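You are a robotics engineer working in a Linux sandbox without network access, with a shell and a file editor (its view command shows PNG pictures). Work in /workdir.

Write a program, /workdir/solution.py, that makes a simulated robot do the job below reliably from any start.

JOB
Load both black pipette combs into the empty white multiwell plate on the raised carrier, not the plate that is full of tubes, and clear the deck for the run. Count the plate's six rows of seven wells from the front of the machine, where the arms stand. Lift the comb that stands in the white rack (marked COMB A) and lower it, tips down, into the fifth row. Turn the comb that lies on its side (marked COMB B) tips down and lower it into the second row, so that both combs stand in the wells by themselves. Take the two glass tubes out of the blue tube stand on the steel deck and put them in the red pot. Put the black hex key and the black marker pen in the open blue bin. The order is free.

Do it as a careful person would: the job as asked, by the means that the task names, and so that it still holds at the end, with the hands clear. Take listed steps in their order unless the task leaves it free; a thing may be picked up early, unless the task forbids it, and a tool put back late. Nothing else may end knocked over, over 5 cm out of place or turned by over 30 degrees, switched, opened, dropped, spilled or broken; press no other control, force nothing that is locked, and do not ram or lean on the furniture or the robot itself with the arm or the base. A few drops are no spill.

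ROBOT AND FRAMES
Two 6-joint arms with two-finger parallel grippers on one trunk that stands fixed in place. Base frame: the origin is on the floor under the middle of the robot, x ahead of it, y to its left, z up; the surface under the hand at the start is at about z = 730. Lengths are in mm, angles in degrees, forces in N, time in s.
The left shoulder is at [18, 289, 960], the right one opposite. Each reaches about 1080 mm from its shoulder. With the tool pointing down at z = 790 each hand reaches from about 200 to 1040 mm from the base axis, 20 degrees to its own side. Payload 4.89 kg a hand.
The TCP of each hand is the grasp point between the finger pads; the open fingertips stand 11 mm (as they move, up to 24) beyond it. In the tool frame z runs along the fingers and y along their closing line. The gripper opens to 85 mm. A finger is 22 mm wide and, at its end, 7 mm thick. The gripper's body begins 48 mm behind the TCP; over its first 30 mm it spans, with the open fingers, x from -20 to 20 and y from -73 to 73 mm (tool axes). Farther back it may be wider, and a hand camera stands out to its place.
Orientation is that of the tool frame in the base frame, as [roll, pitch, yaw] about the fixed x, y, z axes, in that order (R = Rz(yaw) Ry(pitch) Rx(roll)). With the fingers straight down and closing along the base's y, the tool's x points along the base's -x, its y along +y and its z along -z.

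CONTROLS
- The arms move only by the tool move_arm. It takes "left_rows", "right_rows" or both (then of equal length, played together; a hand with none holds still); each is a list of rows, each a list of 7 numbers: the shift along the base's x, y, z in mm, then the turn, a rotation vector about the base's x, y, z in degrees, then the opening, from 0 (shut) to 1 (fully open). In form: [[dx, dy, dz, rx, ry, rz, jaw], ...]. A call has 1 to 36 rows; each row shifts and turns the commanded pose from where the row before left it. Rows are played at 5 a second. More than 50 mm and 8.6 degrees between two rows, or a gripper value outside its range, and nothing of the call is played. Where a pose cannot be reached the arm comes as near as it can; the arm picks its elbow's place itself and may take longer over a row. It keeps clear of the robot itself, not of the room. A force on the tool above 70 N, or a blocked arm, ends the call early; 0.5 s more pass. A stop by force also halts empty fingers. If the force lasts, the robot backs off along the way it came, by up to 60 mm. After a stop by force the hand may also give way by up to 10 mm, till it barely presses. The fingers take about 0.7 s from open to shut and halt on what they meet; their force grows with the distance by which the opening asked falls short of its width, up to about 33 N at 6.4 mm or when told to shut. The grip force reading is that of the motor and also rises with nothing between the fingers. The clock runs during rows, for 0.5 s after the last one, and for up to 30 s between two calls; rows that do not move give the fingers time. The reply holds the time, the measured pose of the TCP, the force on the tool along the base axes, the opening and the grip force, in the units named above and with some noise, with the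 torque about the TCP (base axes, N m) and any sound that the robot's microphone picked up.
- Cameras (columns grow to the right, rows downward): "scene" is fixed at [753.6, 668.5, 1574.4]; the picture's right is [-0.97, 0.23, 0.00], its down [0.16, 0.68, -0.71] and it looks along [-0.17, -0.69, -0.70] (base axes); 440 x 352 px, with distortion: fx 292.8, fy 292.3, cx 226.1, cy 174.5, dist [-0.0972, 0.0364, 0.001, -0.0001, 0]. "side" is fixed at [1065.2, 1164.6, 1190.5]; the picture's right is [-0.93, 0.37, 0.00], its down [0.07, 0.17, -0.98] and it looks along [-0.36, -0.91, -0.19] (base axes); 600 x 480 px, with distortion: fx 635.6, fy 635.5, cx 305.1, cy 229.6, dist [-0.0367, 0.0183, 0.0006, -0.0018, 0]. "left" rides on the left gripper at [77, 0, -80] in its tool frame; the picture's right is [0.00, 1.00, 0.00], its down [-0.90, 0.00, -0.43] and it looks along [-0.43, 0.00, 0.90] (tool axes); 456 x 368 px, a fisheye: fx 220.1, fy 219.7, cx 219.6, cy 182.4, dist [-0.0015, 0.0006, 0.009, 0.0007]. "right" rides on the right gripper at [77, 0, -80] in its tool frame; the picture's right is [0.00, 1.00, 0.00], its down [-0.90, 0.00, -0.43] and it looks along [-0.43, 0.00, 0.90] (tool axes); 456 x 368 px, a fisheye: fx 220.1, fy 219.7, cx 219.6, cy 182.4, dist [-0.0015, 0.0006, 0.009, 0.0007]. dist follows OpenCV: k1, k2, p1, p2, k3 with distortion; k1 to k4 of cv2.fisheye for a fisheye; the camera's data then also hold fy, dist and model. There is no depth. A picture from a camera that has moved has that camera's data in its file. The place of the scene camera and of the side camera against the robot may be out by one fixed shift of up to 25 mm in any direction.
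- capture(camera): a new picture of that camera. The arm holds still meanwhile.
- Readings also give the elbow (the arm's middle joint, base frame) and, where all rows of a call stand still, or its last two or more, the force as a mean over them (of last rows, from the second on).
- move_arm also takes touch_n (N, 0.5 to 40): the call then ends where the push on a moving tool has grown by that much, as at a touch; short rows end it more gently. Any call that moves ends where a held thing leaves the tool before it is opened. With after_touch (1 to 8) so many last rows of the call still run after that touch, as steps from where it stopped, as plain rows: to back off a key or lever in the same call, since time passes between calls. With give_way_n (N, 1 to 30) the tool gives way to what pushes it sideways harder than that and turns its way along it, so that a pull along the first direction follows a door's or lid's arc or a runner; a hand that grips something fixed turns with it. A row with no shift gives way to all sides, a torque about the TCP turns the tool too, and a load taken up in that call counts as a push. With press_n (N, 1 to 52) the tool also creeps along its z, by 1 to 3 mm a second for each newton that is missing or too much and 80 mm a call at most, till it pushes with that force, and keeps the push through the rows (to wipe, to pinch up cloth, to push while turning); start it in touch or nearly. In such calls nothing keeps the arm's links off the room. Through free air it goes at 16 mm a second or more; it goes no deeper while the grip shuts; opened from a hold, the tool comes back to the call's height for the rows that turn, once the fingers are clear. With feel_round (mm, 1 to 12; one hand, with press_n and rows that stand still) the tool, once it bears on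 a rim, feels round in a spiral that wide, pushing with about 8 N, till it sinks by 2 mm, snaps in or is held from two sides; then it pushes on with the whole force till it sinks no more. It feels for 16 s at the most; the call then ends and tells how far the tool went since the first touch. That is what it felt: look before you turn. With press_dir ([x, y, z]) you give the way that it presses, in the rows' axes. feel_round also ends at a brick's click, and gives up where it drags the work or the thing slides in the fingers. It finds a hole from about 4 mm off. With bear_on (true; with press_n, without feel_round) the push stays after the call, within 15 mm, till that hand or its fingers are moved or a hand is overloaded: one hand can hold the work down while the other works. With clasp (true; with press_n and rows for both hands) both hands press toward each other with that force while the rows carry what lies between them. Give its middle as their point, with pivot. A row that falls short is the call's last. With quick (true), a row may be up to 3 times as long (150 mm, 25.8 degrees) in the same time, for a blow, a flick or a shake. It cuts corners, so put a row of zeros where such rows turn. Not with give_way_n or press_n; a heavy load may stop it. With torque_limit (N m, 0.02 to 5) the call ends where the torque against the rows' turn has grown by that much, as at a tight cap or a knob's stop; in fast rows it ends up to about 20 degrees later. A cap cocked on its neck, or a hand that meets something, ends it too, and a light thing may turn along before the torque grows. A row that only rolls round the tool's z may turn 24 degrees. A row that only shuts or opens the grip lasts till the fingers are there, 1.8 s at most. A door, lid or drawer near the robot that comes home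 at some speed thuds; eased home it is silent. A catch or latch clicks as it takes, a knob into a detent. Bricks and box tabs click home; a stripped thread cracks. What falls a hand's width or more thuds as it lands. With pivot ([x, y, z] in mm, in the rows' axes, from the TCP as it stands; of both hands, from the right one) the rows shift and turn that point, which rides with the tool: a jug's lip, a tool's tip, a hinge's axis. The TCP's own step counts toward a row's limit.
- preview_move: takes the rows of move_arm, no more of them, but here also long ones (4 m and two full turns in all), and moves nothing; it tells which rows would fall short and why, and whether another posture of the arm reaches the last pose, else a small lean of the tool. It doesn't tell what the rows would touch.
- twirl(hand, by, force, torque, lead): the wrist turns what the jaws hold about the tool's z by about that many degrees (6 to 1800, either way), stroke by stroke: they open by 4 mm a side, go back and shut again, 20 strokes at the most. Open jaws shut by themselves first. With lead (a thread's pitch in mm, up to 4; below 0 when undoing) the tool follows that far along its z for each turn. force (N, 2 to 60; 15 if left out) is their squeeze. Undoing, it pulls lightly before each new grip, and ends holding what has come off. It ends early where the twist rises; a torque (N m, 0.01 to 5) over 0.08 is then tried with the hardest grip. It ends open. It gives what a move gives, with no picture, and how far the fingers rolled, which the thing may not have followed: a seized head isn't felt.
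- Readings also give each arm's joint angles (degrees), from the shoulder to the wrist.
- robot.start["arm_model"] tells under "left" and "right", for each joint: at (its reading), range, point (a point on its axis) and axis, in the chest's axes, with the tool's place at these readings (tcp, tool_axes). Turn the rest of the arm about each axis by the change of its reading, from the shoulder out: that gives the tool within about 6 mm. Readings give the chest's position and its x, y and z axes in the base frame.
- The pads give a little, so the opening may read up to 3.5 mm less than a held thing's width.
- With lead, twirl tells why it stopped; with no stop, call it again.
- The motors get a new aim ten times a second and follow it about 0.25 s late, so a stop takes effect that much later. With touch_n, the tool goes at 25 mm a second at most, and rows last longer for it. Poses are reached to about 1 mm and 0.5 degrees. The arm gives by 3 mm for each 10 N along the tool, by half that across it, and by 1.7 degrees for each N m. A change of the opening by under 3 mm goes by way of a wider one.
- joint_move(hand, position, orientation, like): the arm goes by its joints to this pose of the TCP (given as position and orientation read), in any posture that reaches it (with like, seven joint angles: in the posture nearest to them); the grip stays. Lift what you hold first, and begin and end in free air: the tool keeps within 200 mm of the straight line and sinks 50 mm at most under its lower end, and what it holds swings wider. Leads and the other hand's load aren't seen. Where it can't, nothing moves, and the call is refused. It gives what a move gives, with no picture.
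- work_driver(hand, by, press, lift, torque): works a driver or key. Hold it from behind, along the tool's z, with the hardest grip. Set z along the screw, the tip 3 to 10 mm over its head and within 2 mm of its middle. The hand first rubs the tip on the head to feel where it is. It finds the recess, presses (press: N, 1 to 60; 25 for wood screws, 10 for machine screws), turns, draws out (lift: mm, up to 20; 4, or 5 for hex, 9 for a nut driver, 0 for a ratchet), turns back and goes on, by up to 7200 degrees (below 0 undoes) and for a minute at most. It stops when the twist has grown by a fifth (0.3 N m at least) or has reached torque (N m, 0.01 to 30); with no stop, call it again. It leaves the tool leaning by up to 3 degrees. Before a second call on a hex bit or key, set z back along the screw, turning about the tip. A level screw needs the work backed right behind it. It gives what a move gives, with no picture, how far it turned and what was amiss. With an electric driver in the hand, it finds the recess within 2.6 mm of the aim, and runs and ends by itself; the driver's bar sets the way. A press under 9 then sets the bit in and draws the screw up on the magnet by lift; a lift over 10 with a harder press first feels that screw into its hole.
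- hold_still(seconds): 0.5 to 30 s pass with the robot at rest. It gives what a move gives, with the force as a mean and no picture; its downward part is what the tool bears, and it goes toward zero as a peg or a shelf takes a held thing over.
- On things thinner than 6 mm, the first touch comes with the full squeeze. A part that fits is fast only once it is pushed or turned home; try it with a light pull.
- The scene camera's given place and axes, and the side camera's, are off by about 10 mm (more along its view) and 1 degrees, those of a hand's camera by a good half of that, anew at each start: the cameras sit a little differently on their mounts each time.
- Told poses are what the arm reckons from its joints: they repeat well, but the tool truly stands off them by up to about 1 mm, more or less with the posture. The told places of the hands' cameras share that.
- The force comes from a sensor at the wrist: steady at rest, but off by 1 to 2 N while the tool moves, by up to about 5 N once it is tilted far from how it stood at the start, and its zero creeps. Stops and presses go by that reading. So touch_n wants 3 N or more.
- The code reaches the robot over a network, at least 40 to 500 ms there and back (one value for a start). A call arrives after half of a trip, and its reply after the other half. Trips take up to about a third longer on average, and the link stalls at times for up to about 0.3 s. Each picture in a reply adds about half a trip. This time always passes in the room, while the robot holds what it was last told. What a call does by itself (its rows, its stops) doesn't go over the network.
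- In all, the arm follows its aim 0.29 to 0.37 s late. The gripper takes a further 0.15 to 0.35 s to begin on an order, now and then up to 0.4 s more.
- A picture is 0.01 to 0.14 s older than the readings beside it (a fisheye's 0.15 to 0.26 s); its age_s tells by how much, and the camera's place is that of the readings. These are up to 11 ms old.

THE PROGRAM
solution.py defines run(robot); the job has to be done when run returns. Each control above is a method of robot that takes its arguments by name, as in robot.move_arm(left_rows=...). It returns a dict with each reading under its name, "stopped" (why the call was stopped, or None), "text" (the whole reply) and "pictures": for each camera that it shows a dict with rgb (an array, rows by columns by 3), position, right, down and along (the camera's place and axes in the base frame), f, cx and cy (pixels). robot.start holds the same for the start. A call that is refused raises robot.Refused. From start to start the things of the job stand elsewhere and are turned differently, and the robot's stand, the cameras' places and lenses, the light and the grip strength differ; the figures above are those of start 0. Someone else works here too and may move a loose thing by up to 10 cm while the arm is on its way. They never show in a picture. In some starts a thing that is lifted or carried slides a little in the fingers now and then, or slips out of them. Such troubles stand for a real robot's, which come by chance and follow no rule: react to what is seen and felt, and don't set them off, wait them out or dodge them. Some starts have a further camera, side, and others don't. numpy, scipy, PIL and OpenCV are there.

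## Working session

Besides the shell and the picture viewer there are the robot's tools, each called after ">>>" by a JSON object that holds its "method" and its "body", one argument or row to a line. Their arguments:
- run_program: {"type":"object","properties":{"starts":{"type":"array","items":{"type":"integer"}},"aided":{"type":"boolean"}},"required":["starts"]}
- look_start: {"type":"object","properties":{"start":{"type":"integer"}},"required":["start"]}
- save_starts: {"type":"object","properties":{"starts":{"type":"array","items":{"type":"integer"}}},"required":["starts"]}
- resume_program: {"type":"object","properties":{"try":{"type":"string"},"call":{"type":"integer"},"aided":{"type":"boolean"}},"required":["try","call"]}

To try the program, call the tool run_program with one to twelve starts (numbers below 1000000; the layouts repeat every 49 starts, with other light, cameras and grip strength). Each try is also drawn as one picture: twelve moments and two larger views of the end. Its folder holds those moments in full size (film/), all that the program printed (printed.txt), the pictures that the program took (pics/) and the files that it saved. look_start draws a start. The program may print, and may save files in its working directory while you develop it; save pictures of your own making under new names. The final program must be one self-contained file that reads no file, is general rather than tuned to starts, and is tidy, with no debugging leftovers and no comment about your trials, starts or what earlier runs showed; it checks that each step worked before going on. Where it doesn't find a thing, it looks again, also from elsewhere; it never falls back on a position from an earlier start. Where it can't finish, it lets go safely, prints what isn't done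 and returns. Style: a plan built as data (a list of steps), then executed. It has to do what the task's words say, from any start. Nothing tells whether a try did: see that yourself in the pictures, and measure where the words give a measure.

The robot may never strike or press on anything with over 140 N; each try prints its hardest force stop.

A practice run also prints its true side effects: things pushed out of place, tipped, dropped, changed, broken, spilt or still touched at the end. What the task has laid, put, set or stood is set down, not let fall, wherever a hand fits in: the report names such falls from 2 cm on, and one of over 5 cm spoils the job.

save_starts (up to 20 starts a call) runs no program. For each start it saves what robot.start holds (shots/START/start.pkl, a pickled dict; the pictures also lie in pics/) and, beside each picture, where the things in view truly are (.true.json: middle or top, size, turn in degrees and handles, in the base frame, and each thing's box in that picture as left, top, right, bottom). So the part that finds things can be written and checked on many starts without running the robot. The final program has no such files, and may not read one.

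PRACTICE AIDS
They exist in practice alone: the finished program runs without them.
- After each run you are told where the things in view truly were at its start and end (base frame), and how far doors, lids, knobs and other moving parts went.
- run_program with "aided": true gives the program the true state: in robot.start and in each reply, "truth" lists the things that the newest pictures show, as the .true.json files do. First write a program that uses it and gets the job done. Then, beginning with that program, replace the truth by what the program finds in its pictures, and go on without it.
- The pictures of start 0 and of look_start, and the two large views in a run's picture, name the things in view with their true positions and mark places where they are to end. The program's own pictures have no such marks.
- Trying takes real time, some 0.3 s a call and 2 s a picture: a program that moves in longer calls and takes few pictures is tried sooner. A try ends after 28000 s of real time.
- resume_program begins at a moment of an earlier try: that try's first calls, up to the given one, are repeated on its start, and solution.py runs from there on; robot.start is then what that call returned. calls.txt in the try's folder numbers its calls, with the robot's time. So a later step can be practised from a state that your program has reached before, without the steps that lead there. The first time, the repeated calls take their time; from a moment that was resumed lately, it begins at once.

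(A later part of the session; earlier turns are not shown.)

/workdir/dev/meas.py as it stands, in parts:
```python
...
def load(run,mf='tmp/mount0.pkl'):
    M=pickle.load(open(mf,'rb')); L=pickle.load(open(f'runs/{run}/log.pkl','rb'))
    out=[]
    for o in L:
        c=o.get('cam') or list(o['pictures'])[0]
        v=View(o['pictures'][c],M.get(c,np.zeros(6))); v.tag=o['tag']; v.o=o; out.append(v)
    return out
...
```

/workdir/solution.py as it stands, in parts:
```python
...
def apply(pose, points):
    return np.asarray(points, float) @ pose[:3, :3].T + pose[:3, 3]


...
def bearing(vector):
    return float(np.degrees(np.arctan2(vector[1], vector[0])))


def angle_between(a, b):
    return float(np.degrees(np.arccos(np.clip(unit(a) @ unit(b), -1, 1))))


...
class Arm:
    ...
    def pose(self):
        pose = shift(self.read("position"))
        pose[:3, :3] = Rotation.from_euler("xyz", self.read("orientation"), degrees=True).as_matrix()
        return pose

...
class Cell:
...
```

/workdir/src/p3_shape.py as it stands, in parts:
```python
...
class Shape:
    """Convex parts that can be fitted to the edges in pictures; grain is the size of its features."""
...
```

```bash
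cd /workdir && cat src/p6_job.py
```

```text
# ---------------------------------------------------------------- taking and putting

def backed(pose, distance):
    return pose @ shift(0, 0, -distance)


def lifted(pose, height):
    return shift(0, 0, height) @ pose


def roomiest(options, room, enough, what):
    """The first option with enough room, or else the one with the most."""
    best = (0.0, None)
    for option in options:
        best = max(best, (room(option), option), key=lambda pair: pair[0])
        if best[0] >= enough:
            break
    if best[1] is None:
        raise Failed(f"no room for the hand {what}")
    return best[1]


def resting(point, orientation, width):
    """The tool pose whose fingertips, shut on this width, come down to a point and no lower."""
    sag = 11 * abs(orientation[2, 0]) + (width / 2 + 7) * abs(orientation[2, 1])
    return backed(shift(point + sag * Z) @ orientation, fingertip(width))


def approach(cell, arm, name, plan, opening, look_again, away=backed):
    """Stand over a thing with a grasp for it that a last picture from there has borne out."""
    for _ in range(4):
        before = cell.poses[name]
        grasp = plan(before)
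        arm.opening = opening
        arm.travel(away(grasp, 100))
        if not look_again(arm.look()):
            raise Failed(f"the {name} is no longer there")
        distance, angle = apart(before, cell.poses[name])
        if distance < 8 and angle < 6:
            return cell.poses[name] @ inverse(before) @ grasp
    raise Failed(f"the {name} keeps moving")


def close_in(arm, grasp):
    """Go down to a grasp, ready to stop if something is in the way."""
    arm.line(shift(0.5 * (arm.pose - grasp)[:3, 3]) @ grasp, 20)
    if arm.feel(grasp, 7.0, 5.0):
        raise Failed("the fingers met something on the way")
    arm.trim(grasp)


def take(cell, arm, name, width, squeeze):
    """Shut the fingers on a thing, and make sure that it is between them."""
    arm.grip(width - squeeze)
    if not width - 4.0 < arm.gap < width + 3.0 or arm.gap < arm.opening + 0.8:
        raise Failed(f"the fingers missed the {name}")
    arm.held = Held(name, inverse(arm.pose) @ cell.poses[name], width, [arm.pose])
    cell.note(name, None)


def carry(arm, curve, speed):
    """Take the held thing off its place, and remember the way back to it."""
    arm.held.way += [curve(part) for part in np.linspace(0, 1, 9)[1:]]
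    arm.follow(curve, speed)


def lower(arm, goal, margin):
    """Lower the held thing until it rests on something; how far it stopped above the goal."""
    arm.line(lifted(goal, margin), 14)
    arm.feel(lifted(goal, -6), 3.5, 1.6)
    return arm.pose[2, 3] - goal[2, 3]


def let_go(cell, arm, spare, away):
    """Open the fingers by so much and draw the hand away; the thing is noted where it was let go."""
    name, pose, width = arm.held.name, arm.pose @ arm.held.pose, arm.held.width
    arm.held = None
    arm.grip(width + spare)
    cell.note(name, pose)
    arm.line(away(arm.pose), 20)


def recover(cell):
    """After a failed step: put back what is held, and get both hands clear."""
    for arm in (cell.left, cell.right):
        try:
            if arm.held:
                arm.line(lifted(arm.pose, arm.held.sunk), 14)
                *way, top = arm.held.way
                arm.travel(top)
                for pose in way[::-1]:
                    if arm.feel(pose, 5.0):
                        break
                let_go(cell, arm, 14, lambda pose: backed(pose, 100))
            elif arm.clearance(arm.joints) < 20 or arm.pose[2, 3] < DECK + 120:
                arm.grip(max(arm.opening, arm.gap + 8))
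                arm.line(backed(arm.pose, 90), 14)
        except Failed as trouble:
            print(f"{arm.side} arm: {trouble}")


# ---------------------------------------------------------------- pen and key into the bin

# Where each can be taken (point, direction of the bar there), its thickness, and the rolls it allows
HOLDS = {"pen": ([((x, 0, 0), X) for x in (3, 25, -20, 45, -45)], 17.0, (0, 14, -14)),
         "key": ([((14, 0, 0), X), ((45, 21, 0), Y), ((-15, 0, 0), X), ((-36, 0, 0), X)], 5.0, (0,))}


def place_in_bin(cell, arm, name, held, width):
    """(room, tool pose) that lays the thing on the bin's floor with the hand clear of the walls."""
    points, options = apply(held, THINGS[name].points), []
    lean = np.degrees(np.arctan(held[0, 2] / held[2, 2]))          # of the tool, when the thing is level
    for heading, tilt, x in itertools.product((180, 0), (0, -8, 8), range(-70, 71, 14)):
        orientation = pointing(heading, lean + tilt)
        spread = apply(orientation, points)
        goal = cell.poses["bin"] @ shift(x, 0, FLOOR - spread[:, 2].min()) @ orientation
        joints = arm.chain.solve(goal)
        if joints is not None:
            room = arm.clearance(joints, width + 11, points, ("deck", "pen", "key"))
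            beside = arm.clearance(joints, width + 11, points, ("deck", "bin", name))
            options.append((min(room, 4) + 0.1 * min(beside, 8) - 0.1 * abs(tilt) - 0.001 * abs(x), room, goal))
    for _, room, goal in sorted(options, key=lambda option: -option[0])[:8]:
        if arm.room([lifted(goal, 150), goal], gap=width, load=points, ignore=("deck", "pen", "key")) > room - 1:
            return room, goal
    return -np.inf, None


def flat_grasp(cell, arm, name, pose):
    """A grasp across a thing that lies on the deck, from which it can also be laid in the bin."""
    holds, width, rolls = HOLDS[name]
    options = []
    for (rank, (point, along)), flip, lean, roll in itertools.product(
            enumerate(holds), (0, 180), (0, 10, -10, 18, -18, 26, -26, 34, -34), rolls):
        orientation = pointing(bearing(pose[:3, :3] @ along) + flip, lean) @ turn(X, roll)
        tips = np.r_[apply(pose, point)[:2], DECK + 0.15 * width]
        options.append((abs(lean) + 12 * rank + 2 * abs(roll), resting(tips, orientation, width)))

    def room(grasp):
        here = arm.room([backed(grasp, 100), grasp], gap=width + 14, ignore=("deck", name))
        return here if here <= 0 else min(here, 3 * place_in_bin(cell, arm, name, inverse(grasp) @ pose, width)[0])

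    return roomiest([grasp for _, grasp in sorted(options, key=lambda option: option[0])],
                    room, 11, f"at the {name}")


def lies_in_bin(cell, arm, name):
    """Look into the bin for a thing."""
    def inside(points):
        return (np.abs(apply(inverse(cell.poses["bin"]), points)[:, :2]) < (112, 69)).all(1)

    for spin in (0, 70):
        view = cell.look_at(cell.use(arm), apply(cell.poses["bin"], (0, 0, FLOOR)), 300, spin)
        if view and cell.confirm("bin", view):
            score, pose = THINGS[name].spot(cell.covered(name, [view]), inside, FLOOR)
            if score > 0.8 * THINGS[name].least:
                cell.note(name, pose)
                return True
    return False


def stow(cell, name):
    """Take the pen or the key from the deck and lay it in the bin."""
    arm, width = cell.right, HOLDS[name][1]
    cell.locate(name, arm)
    grasp = approach(cell, arm, name, lambda pose: flat_grasp(cell, arm, name, pose), width + 14,
                     lambda view: cell.confirm(name, view))
    if width > 10:
        close_in(arm, grasp)
    else:
        close_in(arm, lifted(grasp, 6))
        if arm.feel(lifted(grasp, -4), 3.0, 1.0):
            grasp = lifted(grasp, arm.pose[2, 3] - grasp[2, 3] + 1.2)
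        arm.trim(grasp)
    take(cell, arm, name, width, width)
    start = arm.pose
    carry(arm, lambda part: backed(start, 100 * part), 20)
    goal = over(cell, arm, "bin", lambda: place_in_bin(cell, arm, name, arm.held.pose, width)[1], 150)
    if lower(arm, goal, 14) > 25:
        raise Failed(f"the {name} caught on something above the bin's floor")
    let_go(cell, arm, 11, lambda pose: lifted(pose, 150))
    if not lies_in_bin(cell, arm, name):
        raise Failed(f"the {name} is not to be seen in the bin")


def over(cell, arm, vessel, plan, height):
    """Carry the held thing over its place in a vessel that a last picture from there has borne out."""
    for _ in range(4):
        before, goal = cell.poses[vessel], plan()
        if goal is None:
            raise Failed(f"no room for the hand in the {vessel}")
        arm.travel(lifted(goal, height))
        if not cell.confirm(vessel, arm.look()):
            cell.locate(vessel, arm)
        elif apart(before, cell.poses[vessel])[0] < 8 and apart(before, cell.poses[vessel])[1] < 6:
            goal = cell.poses[vessel] @ inverse(before) @ goal
            arm.trim(lifted(goal, height))
            arm.check_grip()
            arm.held.sunk = height
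            return goal
    raise Failed(f"the {vessel} keeps moving")


# ---------------------------------------------------------------- tubes into the pot

STAND_HOLES = [(0, 36.0 * k, 11) for k in range(-2, 3)]          # where a tube's tip rests


def fit_tube(cell, views, guess):
    """(score, pose) of a tube that stands in a hole near a guess."""
    pose = TUBE.shape.search(cell.covered("tube", views), guess, [0.7, 0.7, 1, 2.5, 2.5, 0], guess @ shift(0, 0, 25))
    return TUBE.shape.score(views, pose), pose


def tubes_in_stand(cell, arm):
    """The poses of the tubes that two pictures show in the stand."""
    stand = cell.locate("stand", arm)
    views = [arm.look_from(viewpoint(apply(stand, (0, 0, 70)), distance, pointing(heading, lean))
                           for lean in (12, 24) for distance in (200, 250)) for heading in (-35, 35)]
    fits = [fit_tube(cell, list(filter(None, views)), stand @ shift(hole)) for hole in STAND_HOLES]
    return [pose for score, pose in sorted(fits, key=lambda fit: -fit[0]) if score > TUBE.least]


def tube_grasp(arm, pose):
    options = [resting(apply(pose, (0, 0, 78)), pointing(heading, lean), 23)
               for lean in (0, 10, 20) for heading in (0, 30, -30, 60, -60, 90, -90)]
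    return roomiest(options, lambda grasp: arm.room([backed(grasp, 100), grasp], gap=44, ignore=("tube",)),
                    15, "at the tube")


def place_in_pot(cell, arm, side):
    """The tool pose that stands the tube on the pot's floor, leaning toward one side of it."""
    held = arm.held.pose
    options = [cell.poses["pot"] @ turn(Z, heading) @ shift(9 * side, 0, FLOOR) @ turn(Y, 7 * side)
               @ turn(Z, -bearing(-held[0, :3])) @ inverse(held) for heading in (0, 30, -30, 60, -60)]
    return roomiest(options, lambda goal: arm.room([lifted(goal, 110), goal], ignore=("deck", "pot", "tube")),
                    15, "at the pot")


def discard_tube(cell, left_over):
    """Move a tube from the stand to the pot, so that this many are left over."""
    arm = cell.right
    tubes = tubes_in_stand(cell, arm)
    if len(tubes) <= left_over:
        raise Failed("a tube is missing from the stand")

    def look_again(view):
        score, pose = fit_tube(cell, [view], cell.poses["tube"])
        if score > TUBE.least:
            cell.note("tube", pose)
        return score > 0.7 * TUBE.least

    cell.note("tube", tubes[0])
    close_in(arm, approach(cell, arm, "tube", lambda pose: tube_grasp(arm, pose), 44, look_again))
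    take(cell, arm, "tube", 23, 4.5)
    start = arm.pose
    carry(arm, lambda part: lifted(start, 100 * part), 12)
    goal = over(cell, arm, "pot", lambda: place_in_pot(cell, arm, 1 if left_over else -1), 110)
    if lower(arm, goal, 20) > 25:
        raise Failed("the tube caught on something above the pot's floor")
    let_go(cell, arm, 10, lambda pose: lifted(pose, 110))
    cell.note("tube", None)


# ---------------------------------------------------------------- combs into the plate

HOVER = WELL_TOP - WELL_BOTTOM + 22


def seat_pose(cell, arm, held, row, spare=15):
    """(room, frame of the comb) for the better way round to stand a held comb in a row."""
    points, options = apply(held, COMB.points), []
    for facing in (0, 180):
        seat = cell.row(row) @ turn(Z, facing)
        goal = seat @ inverse(held)
        above = arm.room([lifted(goal, HOVER + spare), lifted(goal, HOVER)], gap=25, load=points)
        down = arm.room([lifted(goal, HOVER), goal, backed(goal, 70)], gap=45, load=points[:0])
        options.append((min(above, down), seat))
    return max(options, key=lambda option: option[0])


def take_standing(cell, name, row):
    """Draw a comb out of the holes it stands in; the arm that holds it."""
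    def look_again(view):
        score, pose = cell.standing(name, [view], cell.poses[name])
        if score > COMB.least:
            cell.note(name, pose)
        return score > COMB.least

    def room(option):
        arm, grip = option
        grasp = cell.poses[name] @ grip
        here = arm.room([backed(grasp, 100), grasp, lifted(grasp, 130)], gap=55, ignore=(name,))
        return here if here <= 0 else min(here, seat_pose(cell, arm, inverse(grip), row, 45)[0])

    cell.use(cell.right)
    arm, grip = roomiest([(cell.right, shift(HANDLE_X, 0, 147) @ pointing(heading + facing, lean))
                          for lean in (45, 55, 35, 65) for heading in (30, 20, 40, 10) for facing in (0, 180)],
                         room, 15, f"at {name}")
    close_in(arm, approach(cell, arm, name, lambda pose: pose @ grip, 55, look_again))
    take(cell, arm, name, 25, 25)
    start, axis = arm.pose, (arm.pose @ arm.held.pose)[:3, 2]
    carry(arm, lambda part: shift(130 * part * axis) @ start, 12)
    return arm


def lying_grasp(pose, lean, roll=0):
    """A grasp from above on the handle of a lying comb, leaning toward its end and rolled about it."""
    orientation = turn(pose[:3, 2], roll) @ pointing(bearing(pose[:3, 2]), lean)
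    tips = apply(pose, (HANDLE_X, 0, 134)) + 10 * orientation[:3, 2]
    return resting(np.r_[tips[:2], max(tips[2] - 5, DECK + 2)], orientation, 25)


def tipping(pose, grasp):
    """The tool's curve that tips a lying comb up, borne by the deck at first, and then lifts it."""
    held, middle = inverse(grasp) @ pose, apply(pose, (HANDLE_X, 0, 83))
    axis, angle = unit(np.cross(pose[:3, 2], Z)), angle_between(pose[:3, 2], Z)
    lowest = apply(pose, COMB.shape.corners)[:, 2].min()

    def curve(part):
        comb = shift(middle) @ turn(axis, angle * part) @ shift(-middle) @ pose
        rise = lowest - apply(comb, COMB.shape.corners)[:, 2].min() + 2 * part
        return lifted(comb, rise + 120 * max(0.0, (part - 0.55) / 0.45) ** 1.5) @ inverse(held)

    return curve


def tipping_room(arm, name, pose, slant):
    grasp = lying_grasp(pose, *slant)
    if arm.chain.solve(lifted(grasp, 100)) is None:
        return -np.inf
    way = [lifted(grasp, 100)] + [tipping(pose, grasp)(part) for part in np.linspace(0, 1, 7)]
    return arm.room(way, gap=40, ignore=("deck", name))


def draw_closer(cell, arm, name, slant):
    """Slide a lying comb over the deck to where the arm can take it and tip it up."""
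    pose, free = cell.poses[name], dict(gap=45, ignore=("deck", name))
    lean = roomiest((0, 8, 16, 22, 28, -10), lambda lean: arm.room(
        [backed(lying_grasp(pose, lean), 100), lying_grasp(pose, lean)], **free), 15, f"at {name}")
    grasp, middle = lying_grasp(pose, lean), apply(pose, COMB.middle)
    load = apply(inverse(grasp) @ pose, COMB.points)

    def room(there):
        if abs(bearing(there[:3, 2])) > 75 or tipping_room(arm, name, shift(12 * unit(middle - arm.chain.base) * (X + Y)) @ there, slant) < 15:
            return 0.0
        goal = lying_grasp(there, lean)
        return min(arm.room([grasp, goal], load=load, **free), arm.room([goal, backed(goal, 110)], **free))

    moves = sorted(itertools.product(range(-150, 151, 25), range(-150, 151, 25), range(-180, 180, 15)),
                   key=lambda move: np.hypot(1.3 * move[0], move[1]) + abs(move[2]))
    there = roomiest((shift(middle + (dx, dy, 0)) @ turn(Z, swing) @ shift(-middle) @ pose
                      for dx, dy, swing in moves), room, 8, f"to slide {name}")
    close_in(arm, approach(cell, arm, name, lambda now: lying_grasp(now, lean), 45,
                           lambda view: cell.confirm(name, view)))
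    take(cell, arm, name, 25, 25)
    start, goal = arm.pose, there @ inverse(arm.held.pose)
    carry(arm, lambda part: lifted(blend(start, goal, part), min(1.5, 12 * part, 12 - 12 * part)), 10)
    let_go(cell, arm, 20, lambda now: backed(now, 110))


def take_lying(cell, name, row):
    """Take a lying comb by its handle and turn it tips down; the arm that holds it."""
    arm = cell.left
    for _ in range(3):
        pose = cell.locate(name, arm)
        slant = roomiest([(lean, roll) for roll in (0, 6, -6, 11, -11) for lean in (-16, -20)],
                         lambda slant: seat_pose(cell, arm, inverse(lying_grasp(pose, *slant)) @ pose, row, 45)[0],
                         12, "over the plate")
        if tipping_room(arm, name, pose, slant) > 8:
            break
        draw_closer(cell, arm, name, slant)
    else:
        raise Failed(f"{name} could not be brought within reach")
    close_in(arm, approach(cell, arm, name, lambda now: lying_grasp(now, *slant), 40,
                           lambda view: cell.confirm(name, view), lifted))
    take(cell, arm, name, 25, 25)
    carry(arm, tipping(arm.pose @ arm.held.pose, arm.pose), 12)
    return arm


def measure_held_comb(arm):
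    """See how the comb sits in the fingers now."""
    view, tool, best = arm.look(), arm.pose, (0.0, None)
    guess = tool @ arm.held.pose
    about = tool.copy()
    about[:3, 0] = unit(np.cross(tool[:3, 1], guess[:3, 2]))
    about[:3, 2] = np.cross(about[:3, 0], tool[:3, 1])
    for widen in (0.3, 1.0, 2.0):
        pose = COMB.shape.search([view], guess, widen * np.array([3, 0.7, 4, 0.7, 5, 3]), about)
        best = max(best, (COMB.shape.score([view], pose), pose), key=lambda fit: fit[0])
    arm.check_grip()
    if best[0] < COMB.least:
        raise Failed(f"{arm.held.name} is not to be seen in the hand")
    arm.held.pose = inverse(tool) @ best[1]


def seat(cell, arm, row):
    """Lower the held comb into a row of wells until its tips rest on their bottoms."""
    measure_held_comb(arm)
    room, frame = seat_pose(cell, arm, arm.held.pose, row)
    if room <= 0:
        raise Failed("no room for the hand over the plate")
    arm.travel(lifted(frame, HOVER + 15) @ inverse(arm.held.pose))
    for dx, dy in ((0, 0), (0, 0), (2.5, 0), (-2.5, 0), (0, 2.5), (0, -2.5), (5, 0), (-5, 0)):
        aim = shift(dx, dy, 0) @ frame
        for _ in range(3):
            measure_held_comb(arm)
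            distance, angle = apart(arm.pose @ arm.held.pose, lifted(aim, HOVER))
            arm.line(lifted(aim, HOVER) @ inverse(arm.held.pose), 10, settle=2)
            if distance < 2 and angle < 1.5:
                break
        goal = aim @ inverse(arm.held.pose)
        arm.trim(lifted(goal, HOVER))
        arm.held.sunk = HOVER
        arm.feel(lifted(goal, -6), 5.0, 2.5)
        if arm.pose[2, 3] - goal[2, 3] < 5:
            return
        arm.line(lifted(goal, HOVER), 8, settle=2)
        arm.held.sunk = 0.0
    raise Failed("the tips do not go into the wells")


def stands_in_row(cell, arm, name, row):
    """Look whether a comb stands in its row, down to the bottom of the wells."""
    for spin in (0, 40):
        view = cell.look_at(cell.use(arm), apply(cell.row(row), (0, 0, 100)), 230, spin)
        if view:
            score, pose = cell.standing(name, [view], cell.poses[name])
            miss = np.abs(apply(inverse(cell.row(row)), pose[:3, 3]))
            if score > COMB.least and (miss < (8, 6, 6)).all() and angle_between(pose[:3, 2], Z) < 13:
                cell.note(name, pose)
                return True
    return False


def load_comb(cell, name, row):
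    """Take a comb, wherever it stands or lies, and stand it in its row."""
    pose = cell.poses.get(name)
    standing = pose is not None and angle_between(pose[:3, 2], Z) < 20
    arm = (take_standing if standing else take_lying)(cell, name, row)
    seat(cell, arm, row)
    let_go(cell, arm, 20, lambda pose: backed(pose, 70))
    if not stands_in_row(cell, arm, name, row):
        raise Failed(f"{name} is not seen standing in row {row}")


# ---------------------------------------------------------------- the plan

PLAN = [("find the empty plate", Cell.find_plate, ()),
        ("find the rack", Cell.find_rack, ()),
        ("survey the deck", Cell.survey, ()),
        ("first tube into the pot", discard_tube, (1,)),
        ("second tube into the pot", discard_tube, (0,)),
        ("hex key into the bin", stow, ("key",)),
        ("marker pen into the bin", stow, ("pen",)),
        ("comb A into the fifth row", load_comb, ("comb A", 5)),
        ("comb B into the second row", load_comb, ("comb B", 2))]


def run(robot):
    cell, undone = Cell(robot), []
    for title, action, arguments in PLAN:
        for _ in range(3):
            try:
                action(cell, *arguments)
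                print(f"done: {title}")
                break
            except (Failed, robot.Refused) as trouble:
                print(f"{title}: {trouble}")
                recover(cell)
        else:
            undone.append(title)
    for arm in (cell.left, cell.right):
        cell.park(arm)
    print("not done: " + "; ".join(undone) if undone else "the job is done")
```

```bash
cd /workdir && cat dev/lib.py dev/collect.py dev/truth.py dev/mock.py dev/m2.py; ls runs; python3 -c "
import json;print(json.dumps(json.load(open('shots/0/pics/000_scene.true.json')),indent=0)[:2500])" 2>/dev/null || ls shots/0 shots/0/pics
```

```text
import pickle, glob, sys, os, time
import numpy as np, cv2
np.set_printoptions(suppress=True, precision=2, linewidth=170)
for _f in sorted(glob.glob('/workdir/src/p[0-9]_*.py')):
    exec(compile(open(_f).read(), _f, 'exec'))
def toolpose(state, side):
    p=shift(state[f'{side}_position']); p[:3,:3]=Rotation.from_euler('xyz',state[f'{side}_orientation'],degrees=True).as_matrix(); return p
def loadlog(run):
    d=pickle.load(open(f'/workdir/runs/{run}/log.pkl','rb'))
    if isinstance(d,dict): return d['log'],d.get('start')
    return d,None
def mkview(e,mount=None):
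    s=e['state']; c=e['cam']
    return View(e['pic'],np.zeros(6) if mount is None else np.array(mount,float),toolpose(s,c),s[f'{c}_finger_gap'])
def montage(ims,out,cols=3):
    h=max(i.shape[0] for i in ims);w=max(i.shape[1] for i in ims)
    M=np.zeros(((len(ims)+cols-1)//cols*h,cols*w,3),np.uint8)
    for k,i in enumerate(ims):
        r,c=divmod(k,cols)
        if i.ndim==2: i=np.dstack([i]*3)
        M[r*h:r*h+i.shape[0],c*w:c*w+i.shape[1]]=i
    cv2.imwrite(out,M[:,:,::-1])
def big(view,sc=2):
    return cv2.resize(view.rgb.astype(np.uint8),None,fx=sc,fy=sc,interpolation=cv2.INTER_CUBIC)
def dots(im,px,sc=2,col=(255,0,0),r=1):
    for p in np.reshape(px,(-1,2)):
        if np.isfinite(p).all() and np.abs(p).max()<2000: cv2.circle(im,(int(((p[0]+.5)*sc-.5)*8),int(((p[1]+.5)*sc-.5)*8)),int(r*8),col,-1,cv2.LINE_AA,3)
    return im
COL={(0,-1):(255,60,60),(0,1):(60,160,255),(0,0):(0,255,0),(1,1):(255,255,0),(2,1):(255,255,0),(3,1):(255,200,0)}
def overlay(view,shape,pose,sc=3,thin=.5,crop=True,im=None,r=.8,margin=20):
    im=big(view,sc) if im is None else im
    rows=shape.edges(view,pose,4*thin)[0]; px=view.project(apply(pose,rows[:,:3]))
    for p,q in zip(px,rows): dots(im,p,sc,COL[(int(q[6]),int(q[7]))],r)
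    if crop and len(px):
        a=np.maximum(px.min(0)-margin,0).astype(int)*sc; b=(px.max(0)+margin).astype(int)*sc
        im=im[a[1]:b[1],a[0]:b[0]]
    return im
def oldviews(run,M):
    log,_=loadlog(run); out=[]
    for e in log:
        if 'cam' not in e or e['cam'] not in M: out.append(None); continue
        if 'pic' not in e: e['pic']=e['pictures'][e['cam']]
        v=mkview(e,M[e['cam']]); v.tag=e['tag']; v.truth=e['truth']; out.append(v)
    return out
M0={'right':[3.59,5.83,16.66,-0.09,0.36,0.06],'left':[5.98,3.26,8.49,0.28,0.6,0.26]}
def ortho(v,P,ar,br,sc=5,step=10):
    a=np.arange(ar[0],ar[1],1/sc); b=np.arange(br[0],br[1],1/sc)
    A,B=np.meshgrid(a,b); im=cv2.remap(v.rgb,v.project(apply(P,np.dstack([A,B,A*0]))).astype(np.float32),None,cv2.INTER_CUBIC).clip(0,255).astype(np.uint8)
    ov=im.copy()
    for x in range(int(np.ceil(ar[0]/step))*step,int(ar[1]),step):
        c=int(round((x-ar[0])*sc)); cv2.line(ov,(c,0),(c,9999),(0,255,0),1)
        for i in (im,ov): cv2.putText(i,str(x),(c-8,10),0,.35,(255,255,0),1)
    for y in range(int(np.ceil(br[0]/step))*step,int(br[1]),step):
        c=int(round((y-br[0])*sc)); cv2.line(ov,(0,c),(9999,c),(0,255,0),1)
        for i in (im,ov): cv2.putText(i,str(y),(0,c+4),0,.35,(255,255,0),1)
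    return cv2.addWeighted(im,.8,ov,.2,0)
def closeness(S,views,pose,sig=.8):
    t=0;n=0
    for v in views:
        rows=S.edges(v,pose)[0]; m,w=S._misses(v,pose,rows,2.5)
        t+=(w*np.exp(-.5*(m/sig)**2)).sum(); n+=rows[:,8].sum()
    return t/max(n,1)
def tune(make,P,groups,steps=(1.5,.7,.3),only=None,sig=.8):
    """groups: list of [views,pose,spread,pivot]"""
    def cost(P):
        S=make(**P); return sum(closeness(S,g[0],g[1],sig)*len(g[0]) for g in groups)/sum(len(g[0]) for g in groups)
    for st in steps:
        S=make(**P)
        for g in groups: g[1]=S.refine(g[0],g[1],g[2],g[1]@shift(g[3]))
        best=cost(P)
        for k in (only or P):
            for d in (st,-st):
                moved_=False
                while True:
                    Q=dict(P); Q[k]=round(P[k]+d,2); c=cost(Q)
                    if c>best+1e-5: best,P,moved_=c,Q,True
                    else: break
                if moved_: break
        print(st,round(best,3),flush=True)
    print(P); return P

import pickle
class Cell:
    def __init__(self, robot):
        self.robot, self.reading = robot, robot.start
        self.obstacles = {"deck": [Obstacle(np.eye(4), (150, -1500, 0), (1600, 1500, DECK))]}
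        self.left, self.right = Arm(self, "left"), Arm(self, "right")
    def other(self, arm):
        return self.left if arm is self.right else self.right

LOG=[]
class Spy:
    def __init__(s,robot): s.r=robot; s.start=robot.start; s.last=robot.start; s.tag=''; s.Refused=robot.Refused
    def move_arm(s,**k):
        s.last=s.r.move_arm(**k); return s.last
    def capture(s,camera):
        o=s.r.capture(camera=camera)
        LOG.append(dict(cam=camera,pic=o['pictures'][camera],state={k:v for k,v in s.last.items() if k not in('pictures','arm_model','truth')},truth=o.get('truth'),tag=s.tag)); return o

def run(robot):
    try: go(Spy(robot))
    finally: pickle.dump(dict(log=LOG,start={k:v for k,v in robot.start.items()}),open('log.pkl','wb'))

def go(robot):
    cell=Cell(robot); L,R=cell.left,cell.right
    T={}
    for t in robot.start['truth']: T.setdefault(t['name'],[]).append(t)
    pos=lambda n,i=0:np.array(T[n][i]['centre'])
    cell.obstacles['guess']=[Obstacle(np.eye(4),(600,-700,0),(1600,50,1010))]
    robot.tag='rack0'
    L.travel(shift(700,340,1080)@pointing(0,-10))
    v=L.look(); n,rack=RACK_HOLES.find(v); print('rack',n,rack[:3,3].round(1))
    robot.tag='rack'; V=[]
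    c=rack[:3,3]
    for h,l,s,d in[(0,-22,0,260),(90,20,0,260),(90,-20,50,260),(180,12,-40,240),(-90,20,0,260),(-90,-20,-50,260),(0,0,-140,240)]:
        v=L.look_from([L.viewpoint(c,d+e,pointing(h,l,s)) for e in(0,30,60)])
        if v: V.append(v); print(RACK_HOLES.find(v)[0],end=' ')
        else: print('skip',end=' ')
    try:
        rack,L.mount=RACK_HOLES.calibrate(V); print('rack',rack[:3,3].round(1),L.mount.round(2))
    except Failed as e: print(e)
    robot.tag='B'
    b=pos('pipette comb',1)
    for h,l,s,d in[(0,10,0,380),(-20,15,-70,240),(-20,15,0,220)]:
        L.look_from([L.viewpoint(b,d,pointing(h,l+e,s)) for e in(0,10,20)])
    L.travel(shift(300,620,1180)@pointing(30))
    robot.tag='plate0'
    R.travel(shift(760,-200,1220)@pointing(0,10,-100))
    v=R.look(); n,plate=WELLS.find(v); print('plate',n,plate[:3,3].round(1))
    robot.tag='plate'; V=[]; c=plate[:3,3]
    for h,l,s,off in[(0,15,-130,14),(-50,22,-80,8),(0,5,-50,0),(0,0,30,0),(60,22,70,8),(0,28,140,14)]:
        v=R.look_from([R.viewpoint(c,250,pointing(h,l+e,s),off-e/2) for e in(0,6,12,18)])
        if v: V.append(v); print(WELLS.find(v)[0],end=' ')
        else: print('skip',end=' ')
    try:
        plate,R.mount=WELLS.calibrate(V); print('plate',plate[:3,3].round(1),R.mount.round(2))
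    except Failed as e: print(e)
    cell.obstacles['guess']=[Obstacle(plate,(-140,-385,-300),(140,128,12))]
    robot.tag='survey'
    for x,y in[(450,-430),(450,-130),(620,-100),(470,150)]:
        R.look_from([R.viewpoint([x,y,DECK],430+e,pointing(0,0)) for e in(0,40,80)])
    robot.tag='A'
    a=pos('pipette comb',0)+[0,0,40]
    R.look_from([R.viewpoint(a,260,pointing(40,15+e,-40),8) for e in(0,10,20)])
    R.look_from([R.viewpoint(a,200,pointing(30,40),14)])
    for n,d in[('parts bin',330),('marker pen',230),('hex key',230),('reject pot',260),('glass tube',200)]:
        robot.tag=n
        for s in ((0,) if n!='glass tube' else (0,-80)):
            R.look_from([R.viewpoint(pos(n),d+f,pointing(0,e,s)) for e in(0,10,20,30) for f in(0,40)])
    print('time',cell.reading['time'])
    LOG.append(dict(mounts=dict(left=L.mount,right=R.mount),plate=plate,rack=rack))
def true_poses(T):
    """poses in my frames from a list of true things"""
    W={'tubes':[],'combs':[]}
    for t in T:
        n=t['name']; c=np.array(t.get('centre',t.get('top')),float); yaw=t.get('yaw',0)
        if n=='left plate fifth row': W['plate']=placed(c[0]-45.4,c[1],991.4,yaw+90)
        if n=='reject pot': W['pot']=placed(c[0],c[1],730,0)
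        if n=='parts bin': W['bin']=placed(c[0],c[1],730,yaw-90)
        if n=='marker pen': W['pen']=placed(c[0],c[1],c[2]-9,yaw)
        if n=='hex key': W['key']=placed(c[0],c[1],c[2]-2.3,yaw)@shift(0,-15.5,0)
        if n=='glass tube' and c[2]<880: W['tubes'].append(shift(c[0],c[1],741))
        if n=='pipette comb':
            h=np.array(t['handles'][0],float)
            if t['tilt']>60: W['combs'].append(shift(c)@turn(Z,yaw+90)@turn(Y,90)@shift(-10,0,-80.5))
            else: W['combs'].append(shift(c)@turn(Z,yaw+90)@turn(Y,t['tilt'])@shift(-10,0,-80.5))
    return W
from lib import *
import lib, json
exec(open('/workdir/dev/truth.py').read())
class Mock:
    class Refused(Exception): pass
    def __init__(s,st):
        s.start=st; s.r={k:v for k,v in st.items()}; s.ch={k:Chain(st,k) for k in('left','right')}; s.block={'left':0,'right':0}; s.t=0; s.n=0; s.pics=0
    def move_arm(s,left_rows=None,right_rows=None,**k):
        side='left' if left_rows else 'right'; rows=left_rows or right_rows; ch=s.ch[side]
        r=dict(s.r); q=np.array(r[side+'_joint angles'],float); P=toolpose(r,side)
        for row in rows:
            if np.linalg.norm(row[:3])>50 or np.linalg.norm(row[3:6])>8.6: raise s.Refused(str(row))
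            Q=turn(row[3:6])@P; Q[:3,3]=P[:3,3]+row[:3]; P=Q
            j=ch.solve(P,q[ch.used])
            if j is None: print('   MOCK unreachable',side,P[:3,3]); break
            q[ch.used]=j; s.t+=.2
        s.t+=.8; s.n+=1
        P=ch.forward(q[ch.used])[0]
        r[side+'_position']=P[:3,3]; r[side+'_orientation']=Rotation.from_matrix(P[:3,:3]).as_euler('xyz',degrees=True); r[side+'_joint angles']=q
        r[side+'_finger_gap']=max(rows[-1][6]*85,s.block[side]); r['stopped']=None; s.r=r; return r
def one(n,edit=None):
    st=pickle.load(open(f'shots/{n}/start.pkl','rb')); T={}
    for f in glob.glob(f'shots/{n}/pics/*.true.json'):
        d=json.load(open(f)); d=d if isinstance(d,list) else d.get('things',d)
        for t in d: T[(t['name'],tuple(t.get('centre',t.get('top'))))]=t
    W=true_poses(T.values())
    if 'plate' not in W or any(k not in W for k in('pot','bin','pen','key')): print(n,'incomplete',list(W)); return
    off=shift(W['plate'][:3,3]-[880.6,-183,991.4])
    W['rack']=off@placed(702,340,774,0); W['stand']=off@placed(650,-310,730,0)
    W['comb A']=off@shift(632.6,340,735.8)@turn(Y,5.3); W['comb B']=off@shift(915,91,751)@turn(Z,8)@turn(Y,90)@shift(-10,0,-80.5)
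    W['tubes']=[W['stand']@shift(0,0,11),W['stand']@shift(0,72,11)]
    if edit: edit(W)
    if os.environ.get('W'): print({k:(W[k][:2,3].round(),round(bearing(W[k][:3,0]))) for k in('pen','key','bin','pot','stand')})
    m=Mock(st); notes=[]
    class V: covers=[]
    def look(a): m.pics+=1; return V()
    Arm.look=look
    Grid.find=lambda g,v:W['plate' if g is WELLS else 'rack']
    def cal(g,vs): notes.append(f'cal{len(vs)}'); return W['plate' if g is WELLS else 'rack'],np.zeros(6)
    Grid.calibrate=cal
    def spot(c,name,v): c.note(name,W[name]); return True
    Cell.spot=Cell.confirm=spot
    Cell.standing=lambda c,name,v,g:(1,W[name])
    lib.fit_tube=lambda c,v,g:max([(float(apart(g,t)[0]<9),t) for t in W['tubes']]+[(0,g)],key=lambda x:x[0])
    lib.lies_in_bin=lambda c,a,nm:c.look_at(a,apply(c.poses['bin'],(0,0,5)),300) is not None
    lib.measure_held_comb=lambda a:None
    def tk(c,a,name,w,sq):
        m.block[a.side]=w-.5
        notes.append(f"{name}:lean{angle_between(a.pose[:3,2],-Z):.0f},room{a.clearance(a.joints,ignore=('deck',name)):.0f}")
        if name=='tube': W['tubes']=[t for t in W['tubes'] if apart(t,c.poses['tube'])[0]>5]
        TK(c,a,name,w,sq)
    def lg(c,a,sp,away):
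        nm=a.held.name; W[nm]=a.pose@a.held.pose; m.block[a.side]=0
        notes.append(f">{a.clearance(a.joints,load=np.zeros((0,3)),ignore=('deck',)):.0f}")
        if nm=='comb B': notes.append(str((apply(W[nm],COMB.middle)-off[:3,3])[:2].round())+f'{bearing(W[nm][:3,2]):.0f}')
        LG(c,a,sp,away)
    def feel(a,goal,force=4,speed=4):
        FE(a,lifted(goal,6) if force in(3.5,5.0) else lifted(goal,4) if force==3 else goal,force,speed); return force<6
    Arm.feel=feel
    lib.take,lib.let_go=tk,lg
    out=[]; lib.print=lambda *a:out.append(' '.join(map(str,a)))
    t=time.time()
    try: lib.run(m)
    except Failed as e: out.append('CRASH '+str(e))
    print(n,W['plate'][:2,3].round(),f'{m.t:.0f}s {m.n}c {m.pics}p cpu{time.time()-t:.0f}',' '.join(notes).replace('lean','').replace('room','').replace('cal8 cal8','').replace('tube:0,19 >7 ','').replace('comb ',''),list(dict.fromkeys(o for o in out if not o.startswith(('done','not done')) and o!='the job is done'))[:4],flush=True)
TK,LG,FE=lib.take,lib.let_go,Arm.feel
if __name__=='__main__':
    for n in sys.argv[1:]: one(int(n))
from mock import *
import traceback
def why(a,q,**k):
    c=a.cell; full=c.obstacles; out={}
    for n in full:
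        if full[n]: out[n]=round(a.clearance(q,ignore=[m for m in full if m!=n],**k))
    return {n:v for n,v in out.items() if v<30}
R0=Arm._route
def route(a,goal):
    try: return R0(a,goal)
    except Failed:
        print('route',a.pose[:3,3],a.joints,why(a,a.joints),'->',a.chain.forward(goal)[0][:3,3],goal,why(a,goal)); raise
Arm._route=route
D0=lib.draw_closer
def dc(c,a,name,row):
    p=c.poses[name]
    for lean in(8,16,22,28):
        g=lying_grasp(p,lean)
        print(lean,[None if (q:=a.chain.solve(x)) is None else why(a,q,gap=45) for x in(g,backed(g,110))])
    D0(c,a,name,row)
for n in sys.argv[1:]: one(int(n))
004_start0
005_start0
006_start0
007_start2
008_start0
008_start14
{
"time_s": 0.0,
"things": [
{
"name": "pipette comb",
"centre": [
650.0,
340.0,
815.0
],
"size": [
202.0,
43.0,
161.0
],
"yaw": -90.0,
"tilt": 5,
"foot_top_z": [
733.0,
897.0
],
"handles": [
[
662.0,
340.0,
874.0
]
],
"box": [
223,
251,
258,
330
]
},
{
"name": "left plate fifth row",
"top": [
926.0,
-183.0,
964.0
],
"size": [
188.0,
17.0
],
"yaw": -90.0
},
{
"name": "pipette comb",
"centre": [
915.0,
91.0,
751.0
],
"size": [
202.0,
43.0,
161.0
],
"yaw": -82.0,
"tilt": 90,
"foot_top_z": [
730.0,
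773.0
],
"handles": [
[
974.0,
99.0,
745.0
]
],
"box": [
116,
213,
171,
275
]
},
{
"name": "left plate second row",
"top": [
836.0,
-183.0,
964.0
],
"size": [
188.0,
17.0
],
"yaw": -90.0
},
{
"name": "glass tube",
"centre": [
650.0,
-236.0,
788.0
],
"size": [
23.0,
23.0,
92.0
],
"yaw": -90.0,
"tilt": 3,
"foot_top_z": [
741.0,
835.0
],
"box": [
199,
147,
204,
160
]
},
{
"name": "reject pot",
"centre": [
471.0,
-270.0,
773.0
],
"size": [
94.0,
92.0,
85.0
],
"yaw": 15.0,
"tilt": 0,
"foot_top_z": [
730.0,
815.0
],
"box": [
231,
134,
253,
162
]
},
{
"name": "glass tube",
"centre": [
650.0,
-308.0,
788.0
],
"size": [
23.0,
23.0,
92.0
],
"yaw": -90.0,
"tilt": 3,
"foot_top_z": [
741.0,
835.0
],
"box": [
196,
137,
201,
149
]
},
{
"name": "hex key",
"centre": [
581.0,
-291.0,
732.0
],
"size": [
95.0,
36.0,
5.0
],
"yaw": 84.0,
"tilt": 0,
"foot_top_z": [
730.0,
735.0
],
"handles": [
[
595.0,
-302.0,
732.0
]
],
"box": [
211,
149,
222,
164
]
},
{
"name": "parts bin",
"centre": [
441.0,
115.0,
792.0
],
"size": [
150.0,
235.0,
125.0
],
"yaw": -54.0,
"tilt": 0,
"foot_top_z": [
730.0,
855.0
],
"handles": [
[
348.0,
48.0,
795.0
]
],
"box": [
244,
173,
321,
258
]
},
{
"name": "marker pen",
"centre": [
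469.0,
-106.0,
739.0
],
"size": [
135.0,
20.0,
18.0
],
"yaw": -84.0,
"tilt": 0,
"foot_top_z": [
730.0,
748.0
],
"box": [
245,
168,
261,
194
]
},
{
"name": "glass tube",
"centre": [
805.0,
-350.0,
955.0
],
"size": [
23.0,
23.0,
92.0
],
"yaw": -90.0,
"tilt": 0,
"foot_top_z": [
909.0,
1002.0
]
},
{
"name": "glass tube",
"centre": [
805.0,
-378.0,
955.0
],
"size": [
23.0,
23.0,
92.0
],
"yaw": -90.0,
"tilt": 0,
"foot_top_z": [
909.0,
1002.0
]
},
{
"name": "glass tube",
"centre": [
805.0,
-407.0,
955.0
],
"size": [
23.0,
23.0,
92.0
],
"yaw": -90.0,
"tilt": 0,
"foot_top_z": [
909.0,
1002.0
]
},
{
"name": "glass tube",
"centre": [
805.0,
-435.0,
955.0
],
"size": [
23.0,
23.0,
92.0
],
"yaw": -90.0,
"tilt": 0,
"foot_top_z": [
909.0,
1002.0
]
},
{
"name": "glass tube",
"centre": [
836.0,
-350.0,
95
```

View /workdir/start0/pics/000_scene.png

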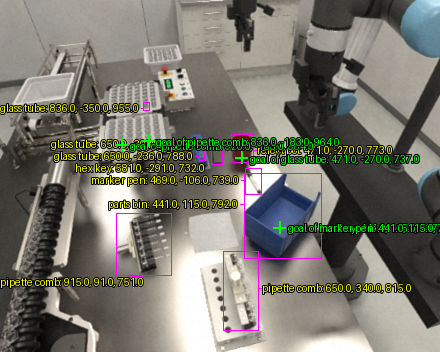

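```bash
cd /workdir && cat > dev/spy.py <<'EOF'


# ======================= development logging =======================
import pickle, time as _time, traceback as _tb, inspect as _insp
LOG, TRACE = [], []
def _where():
    skip = ('_where', 'capture', 'move_arm', '_play', 'follow', '<lambda>', '<listcomp>', '<genexpr>', 'run', '_run', 'spied', 'look', 'look_from')
    f, names = _insp.currentframe(), []
    while f is not None and f.f_code.co_name != '_run' and len(names) < 12:
        if f.f_code.co_name == 'run': break
        if f.f_code.co_name not in skip: names.append(f.f_code.co_name)
        f = f.f_back
    return '/'.join(names[::-1])
def _r(v, n=1): return np.round(np.array(v, float), n).tolist()
def _p(pose): return f"{_r(pose[:3,3])} yaw{bearing(pose[:3,0]):.1f} z{_r(pose[:3,2],3)}"
class Spy:
    def __init__(s, robot):
        s.r, s.start, s.last, s.Refused, s.n, s.truth, s.cell = robot, robot.start, robot.start, robot.Refused, 0, robot.start.get('truth'), None
    def move_arm(s, **k):
        side = 'left' if 'left_rows' in k else 'right'
        s.n += 1
        s.last = o = s.r.move_arm(**k)
        TRACE.append(f"{s.n} t{o['time']:.0f} {side[0]} {_where()} n{len(k[side+'_rows'])} -> {_r(o[side+'_position'])} F{_r(o[side+'_contact_force'])} T{_r(o[side+'_wrist_torque'],2)} gap{o[side+'_finger_gap']} g{o[side+'_grasp_force']}" + (f" STOP {o['stopped'][:70]}" if o['stopped'] else '') + ''.join(f" {key}={o[key]}" for key in o if 'sound' in key or 'hear' in key))
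        return o
    def hold_still(s, **k):
        s.n += 1
        s.last = o = s.r.hold_still(**k)
        TRACE.append(f"{s.n} t{o['time']:.0f} hold {_where()} L{_r(o['left_contact_force'])} R{_r(o['right_contact_force'])}")
        return o
    def capture(s, camera):
        s.n += 1
        o = s.r.capture(camera=camera)
        s.truth = o.get('truth')
        c = s.cell
        LOG.append(dict(cam=camera, pic=o['pictures'][camera], state={k: v for k, v in s.last.items() if k not in ('pictures', 'arm_model', 'truth')},
                        truth=o.get('truth'), tag=_where(), call=s.n, poses=dict(c.poses), plate=c.plate, rack=c.rack,
                        mounts=dict(left=c.left.mount, right=c.right.mount), held={a.side: (a.held.name, a.held.pose.copy()) for a in (c.left, c.right) if a.held}))
        TRACE.append(f"{s.n} PIC{len(LOG)-1} {camera} {_where()}")
        return o
_TRUE = {'comb A': 'pipette comb', 'comb B': 'pipette comb', 'tube': 'glass tube', 'pot': 'reject pot', 'bin': 'parts bin', 'pen': 'marker pen', 'key': 'hex key'}
_MID = {'comb A': (10, 0, 80.5), 'comb B': (10, 0, 80.5), 'tube': (0, 0, 46), 'pot': (0, 0, 43), 'bin': (0, 0, 62.5), 'pen': (0, 0, 9), 'key': (0, 15.5, 2.5)}
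def _err(name, pose):
    T = [t for t in (SPY.truth or []) if t['name'] == _TRUE.get(name)]
    if not T or pose is None: return ''
    c = apply(pose, _MID[name]); t = min(T, key=lambda t: np.linalg.norm(c - t['centre']))
    s = f" ERR{_r(c - t['centre'])} tyaw{t['yaw']} tilt{t['tilt']}/{angle_between(pose[:3,2],Z):.1f}"
    if name.startswith('comb'): s += f" dyaw{(bearing(pose[:3,1])-t['yaw']+90)%180-90:.1f} H{_r(apply(pose,(HANDLE_X,0,140))-t['handles'][0])}"
    return s
def _wrap(owner, name, show):
    plain = owner[name] if isinstance(owner, dict) else getattr(owner, name)
    def spied(*a, **k):
        t = _time.process_time(); out = plain(*a, **k)
        TRACE.append(f"      {name}: {show(out, *a)} cpu{_time.process_time()-t:.1f}"); return out
    if isinstance(owner, dict): owner[name] = spied
    else: setattr(owner, name, spied)
_name = lambda th: [n for n in THINGS if THINGS[n] is th][0]
_wrap(Cell, 'note', lambda o, c, n, p: f"{n} {None if p is None else _p(p)}{_err(n, p)}")
_wrap(Thing, 'spot', lambda o, th, *a: f"{_name(th)} {o[0]:.2f}")
_wrap(Cell, 'standing', lambda o, c, n, *a: f"{n} {o[0]:.2f} {_p(o[1])}{_err(n, o[1])}")
_wrap(Grid, 'calibrate', lambda o, *a: f"{_p(o[0])} {_r(o[1],2)}")
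_wrap(globals(), 'fit_tube', lambda o, *a: f"{o[0]:.2f}{_err('tube', o[1])}")
_wrap(globals(), 'measure_held_comb', lambda o, a, *r: f"{_p(a.pose @ a.held.pose)}{_err(a.held.name, a.pose @ a.held.pose)}")
_score = Shape.score
def _scored(sh, views, pose):
    v = _score(sh, views, pose)
    if 'spot' not in _where() and 'fit_tube' not in _where(): TRACE.append(f"        score {v:.2f}")
    return v
Shape.score = _scored
_print = print
def print(*a):
    TRACE.append('## ' + ' '.join(map(str, a)))
    if not str(a[0]).startswith('done:'): _print(f"[{SPY.n}]", *a)
_init = Cell.__init__
def _cellinit(c, robot): _init(c, robot); robot.cell = c
Cell.__init__ = _cellinit
_run = run
def run(robot):
    global SPY
    SPY = Spy(robot)
    try: _run(SPY)
    except Exception: _print(_tb.format_exc()[-900:])
    finally:
        pickle.dump(dict(log=LOG, start={k: v for k, v in robot.start.items()}), open('log.pkl', 'wb'))
        open('trace.txt', 'w').write('\n'.join(TRACE) + '\n')
EOF
cat > mk.sh <<'EOF'
#!/bin/bash
cd /workdir; cat src/p[0-9]_*.py "$@" > solution.py; python3 -m py_compile solution.py && wc -l solution.py
EOF
chmod +x mk.sh; ./mk.sh dev/spy.py
```

```text
1657 solution.py
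```

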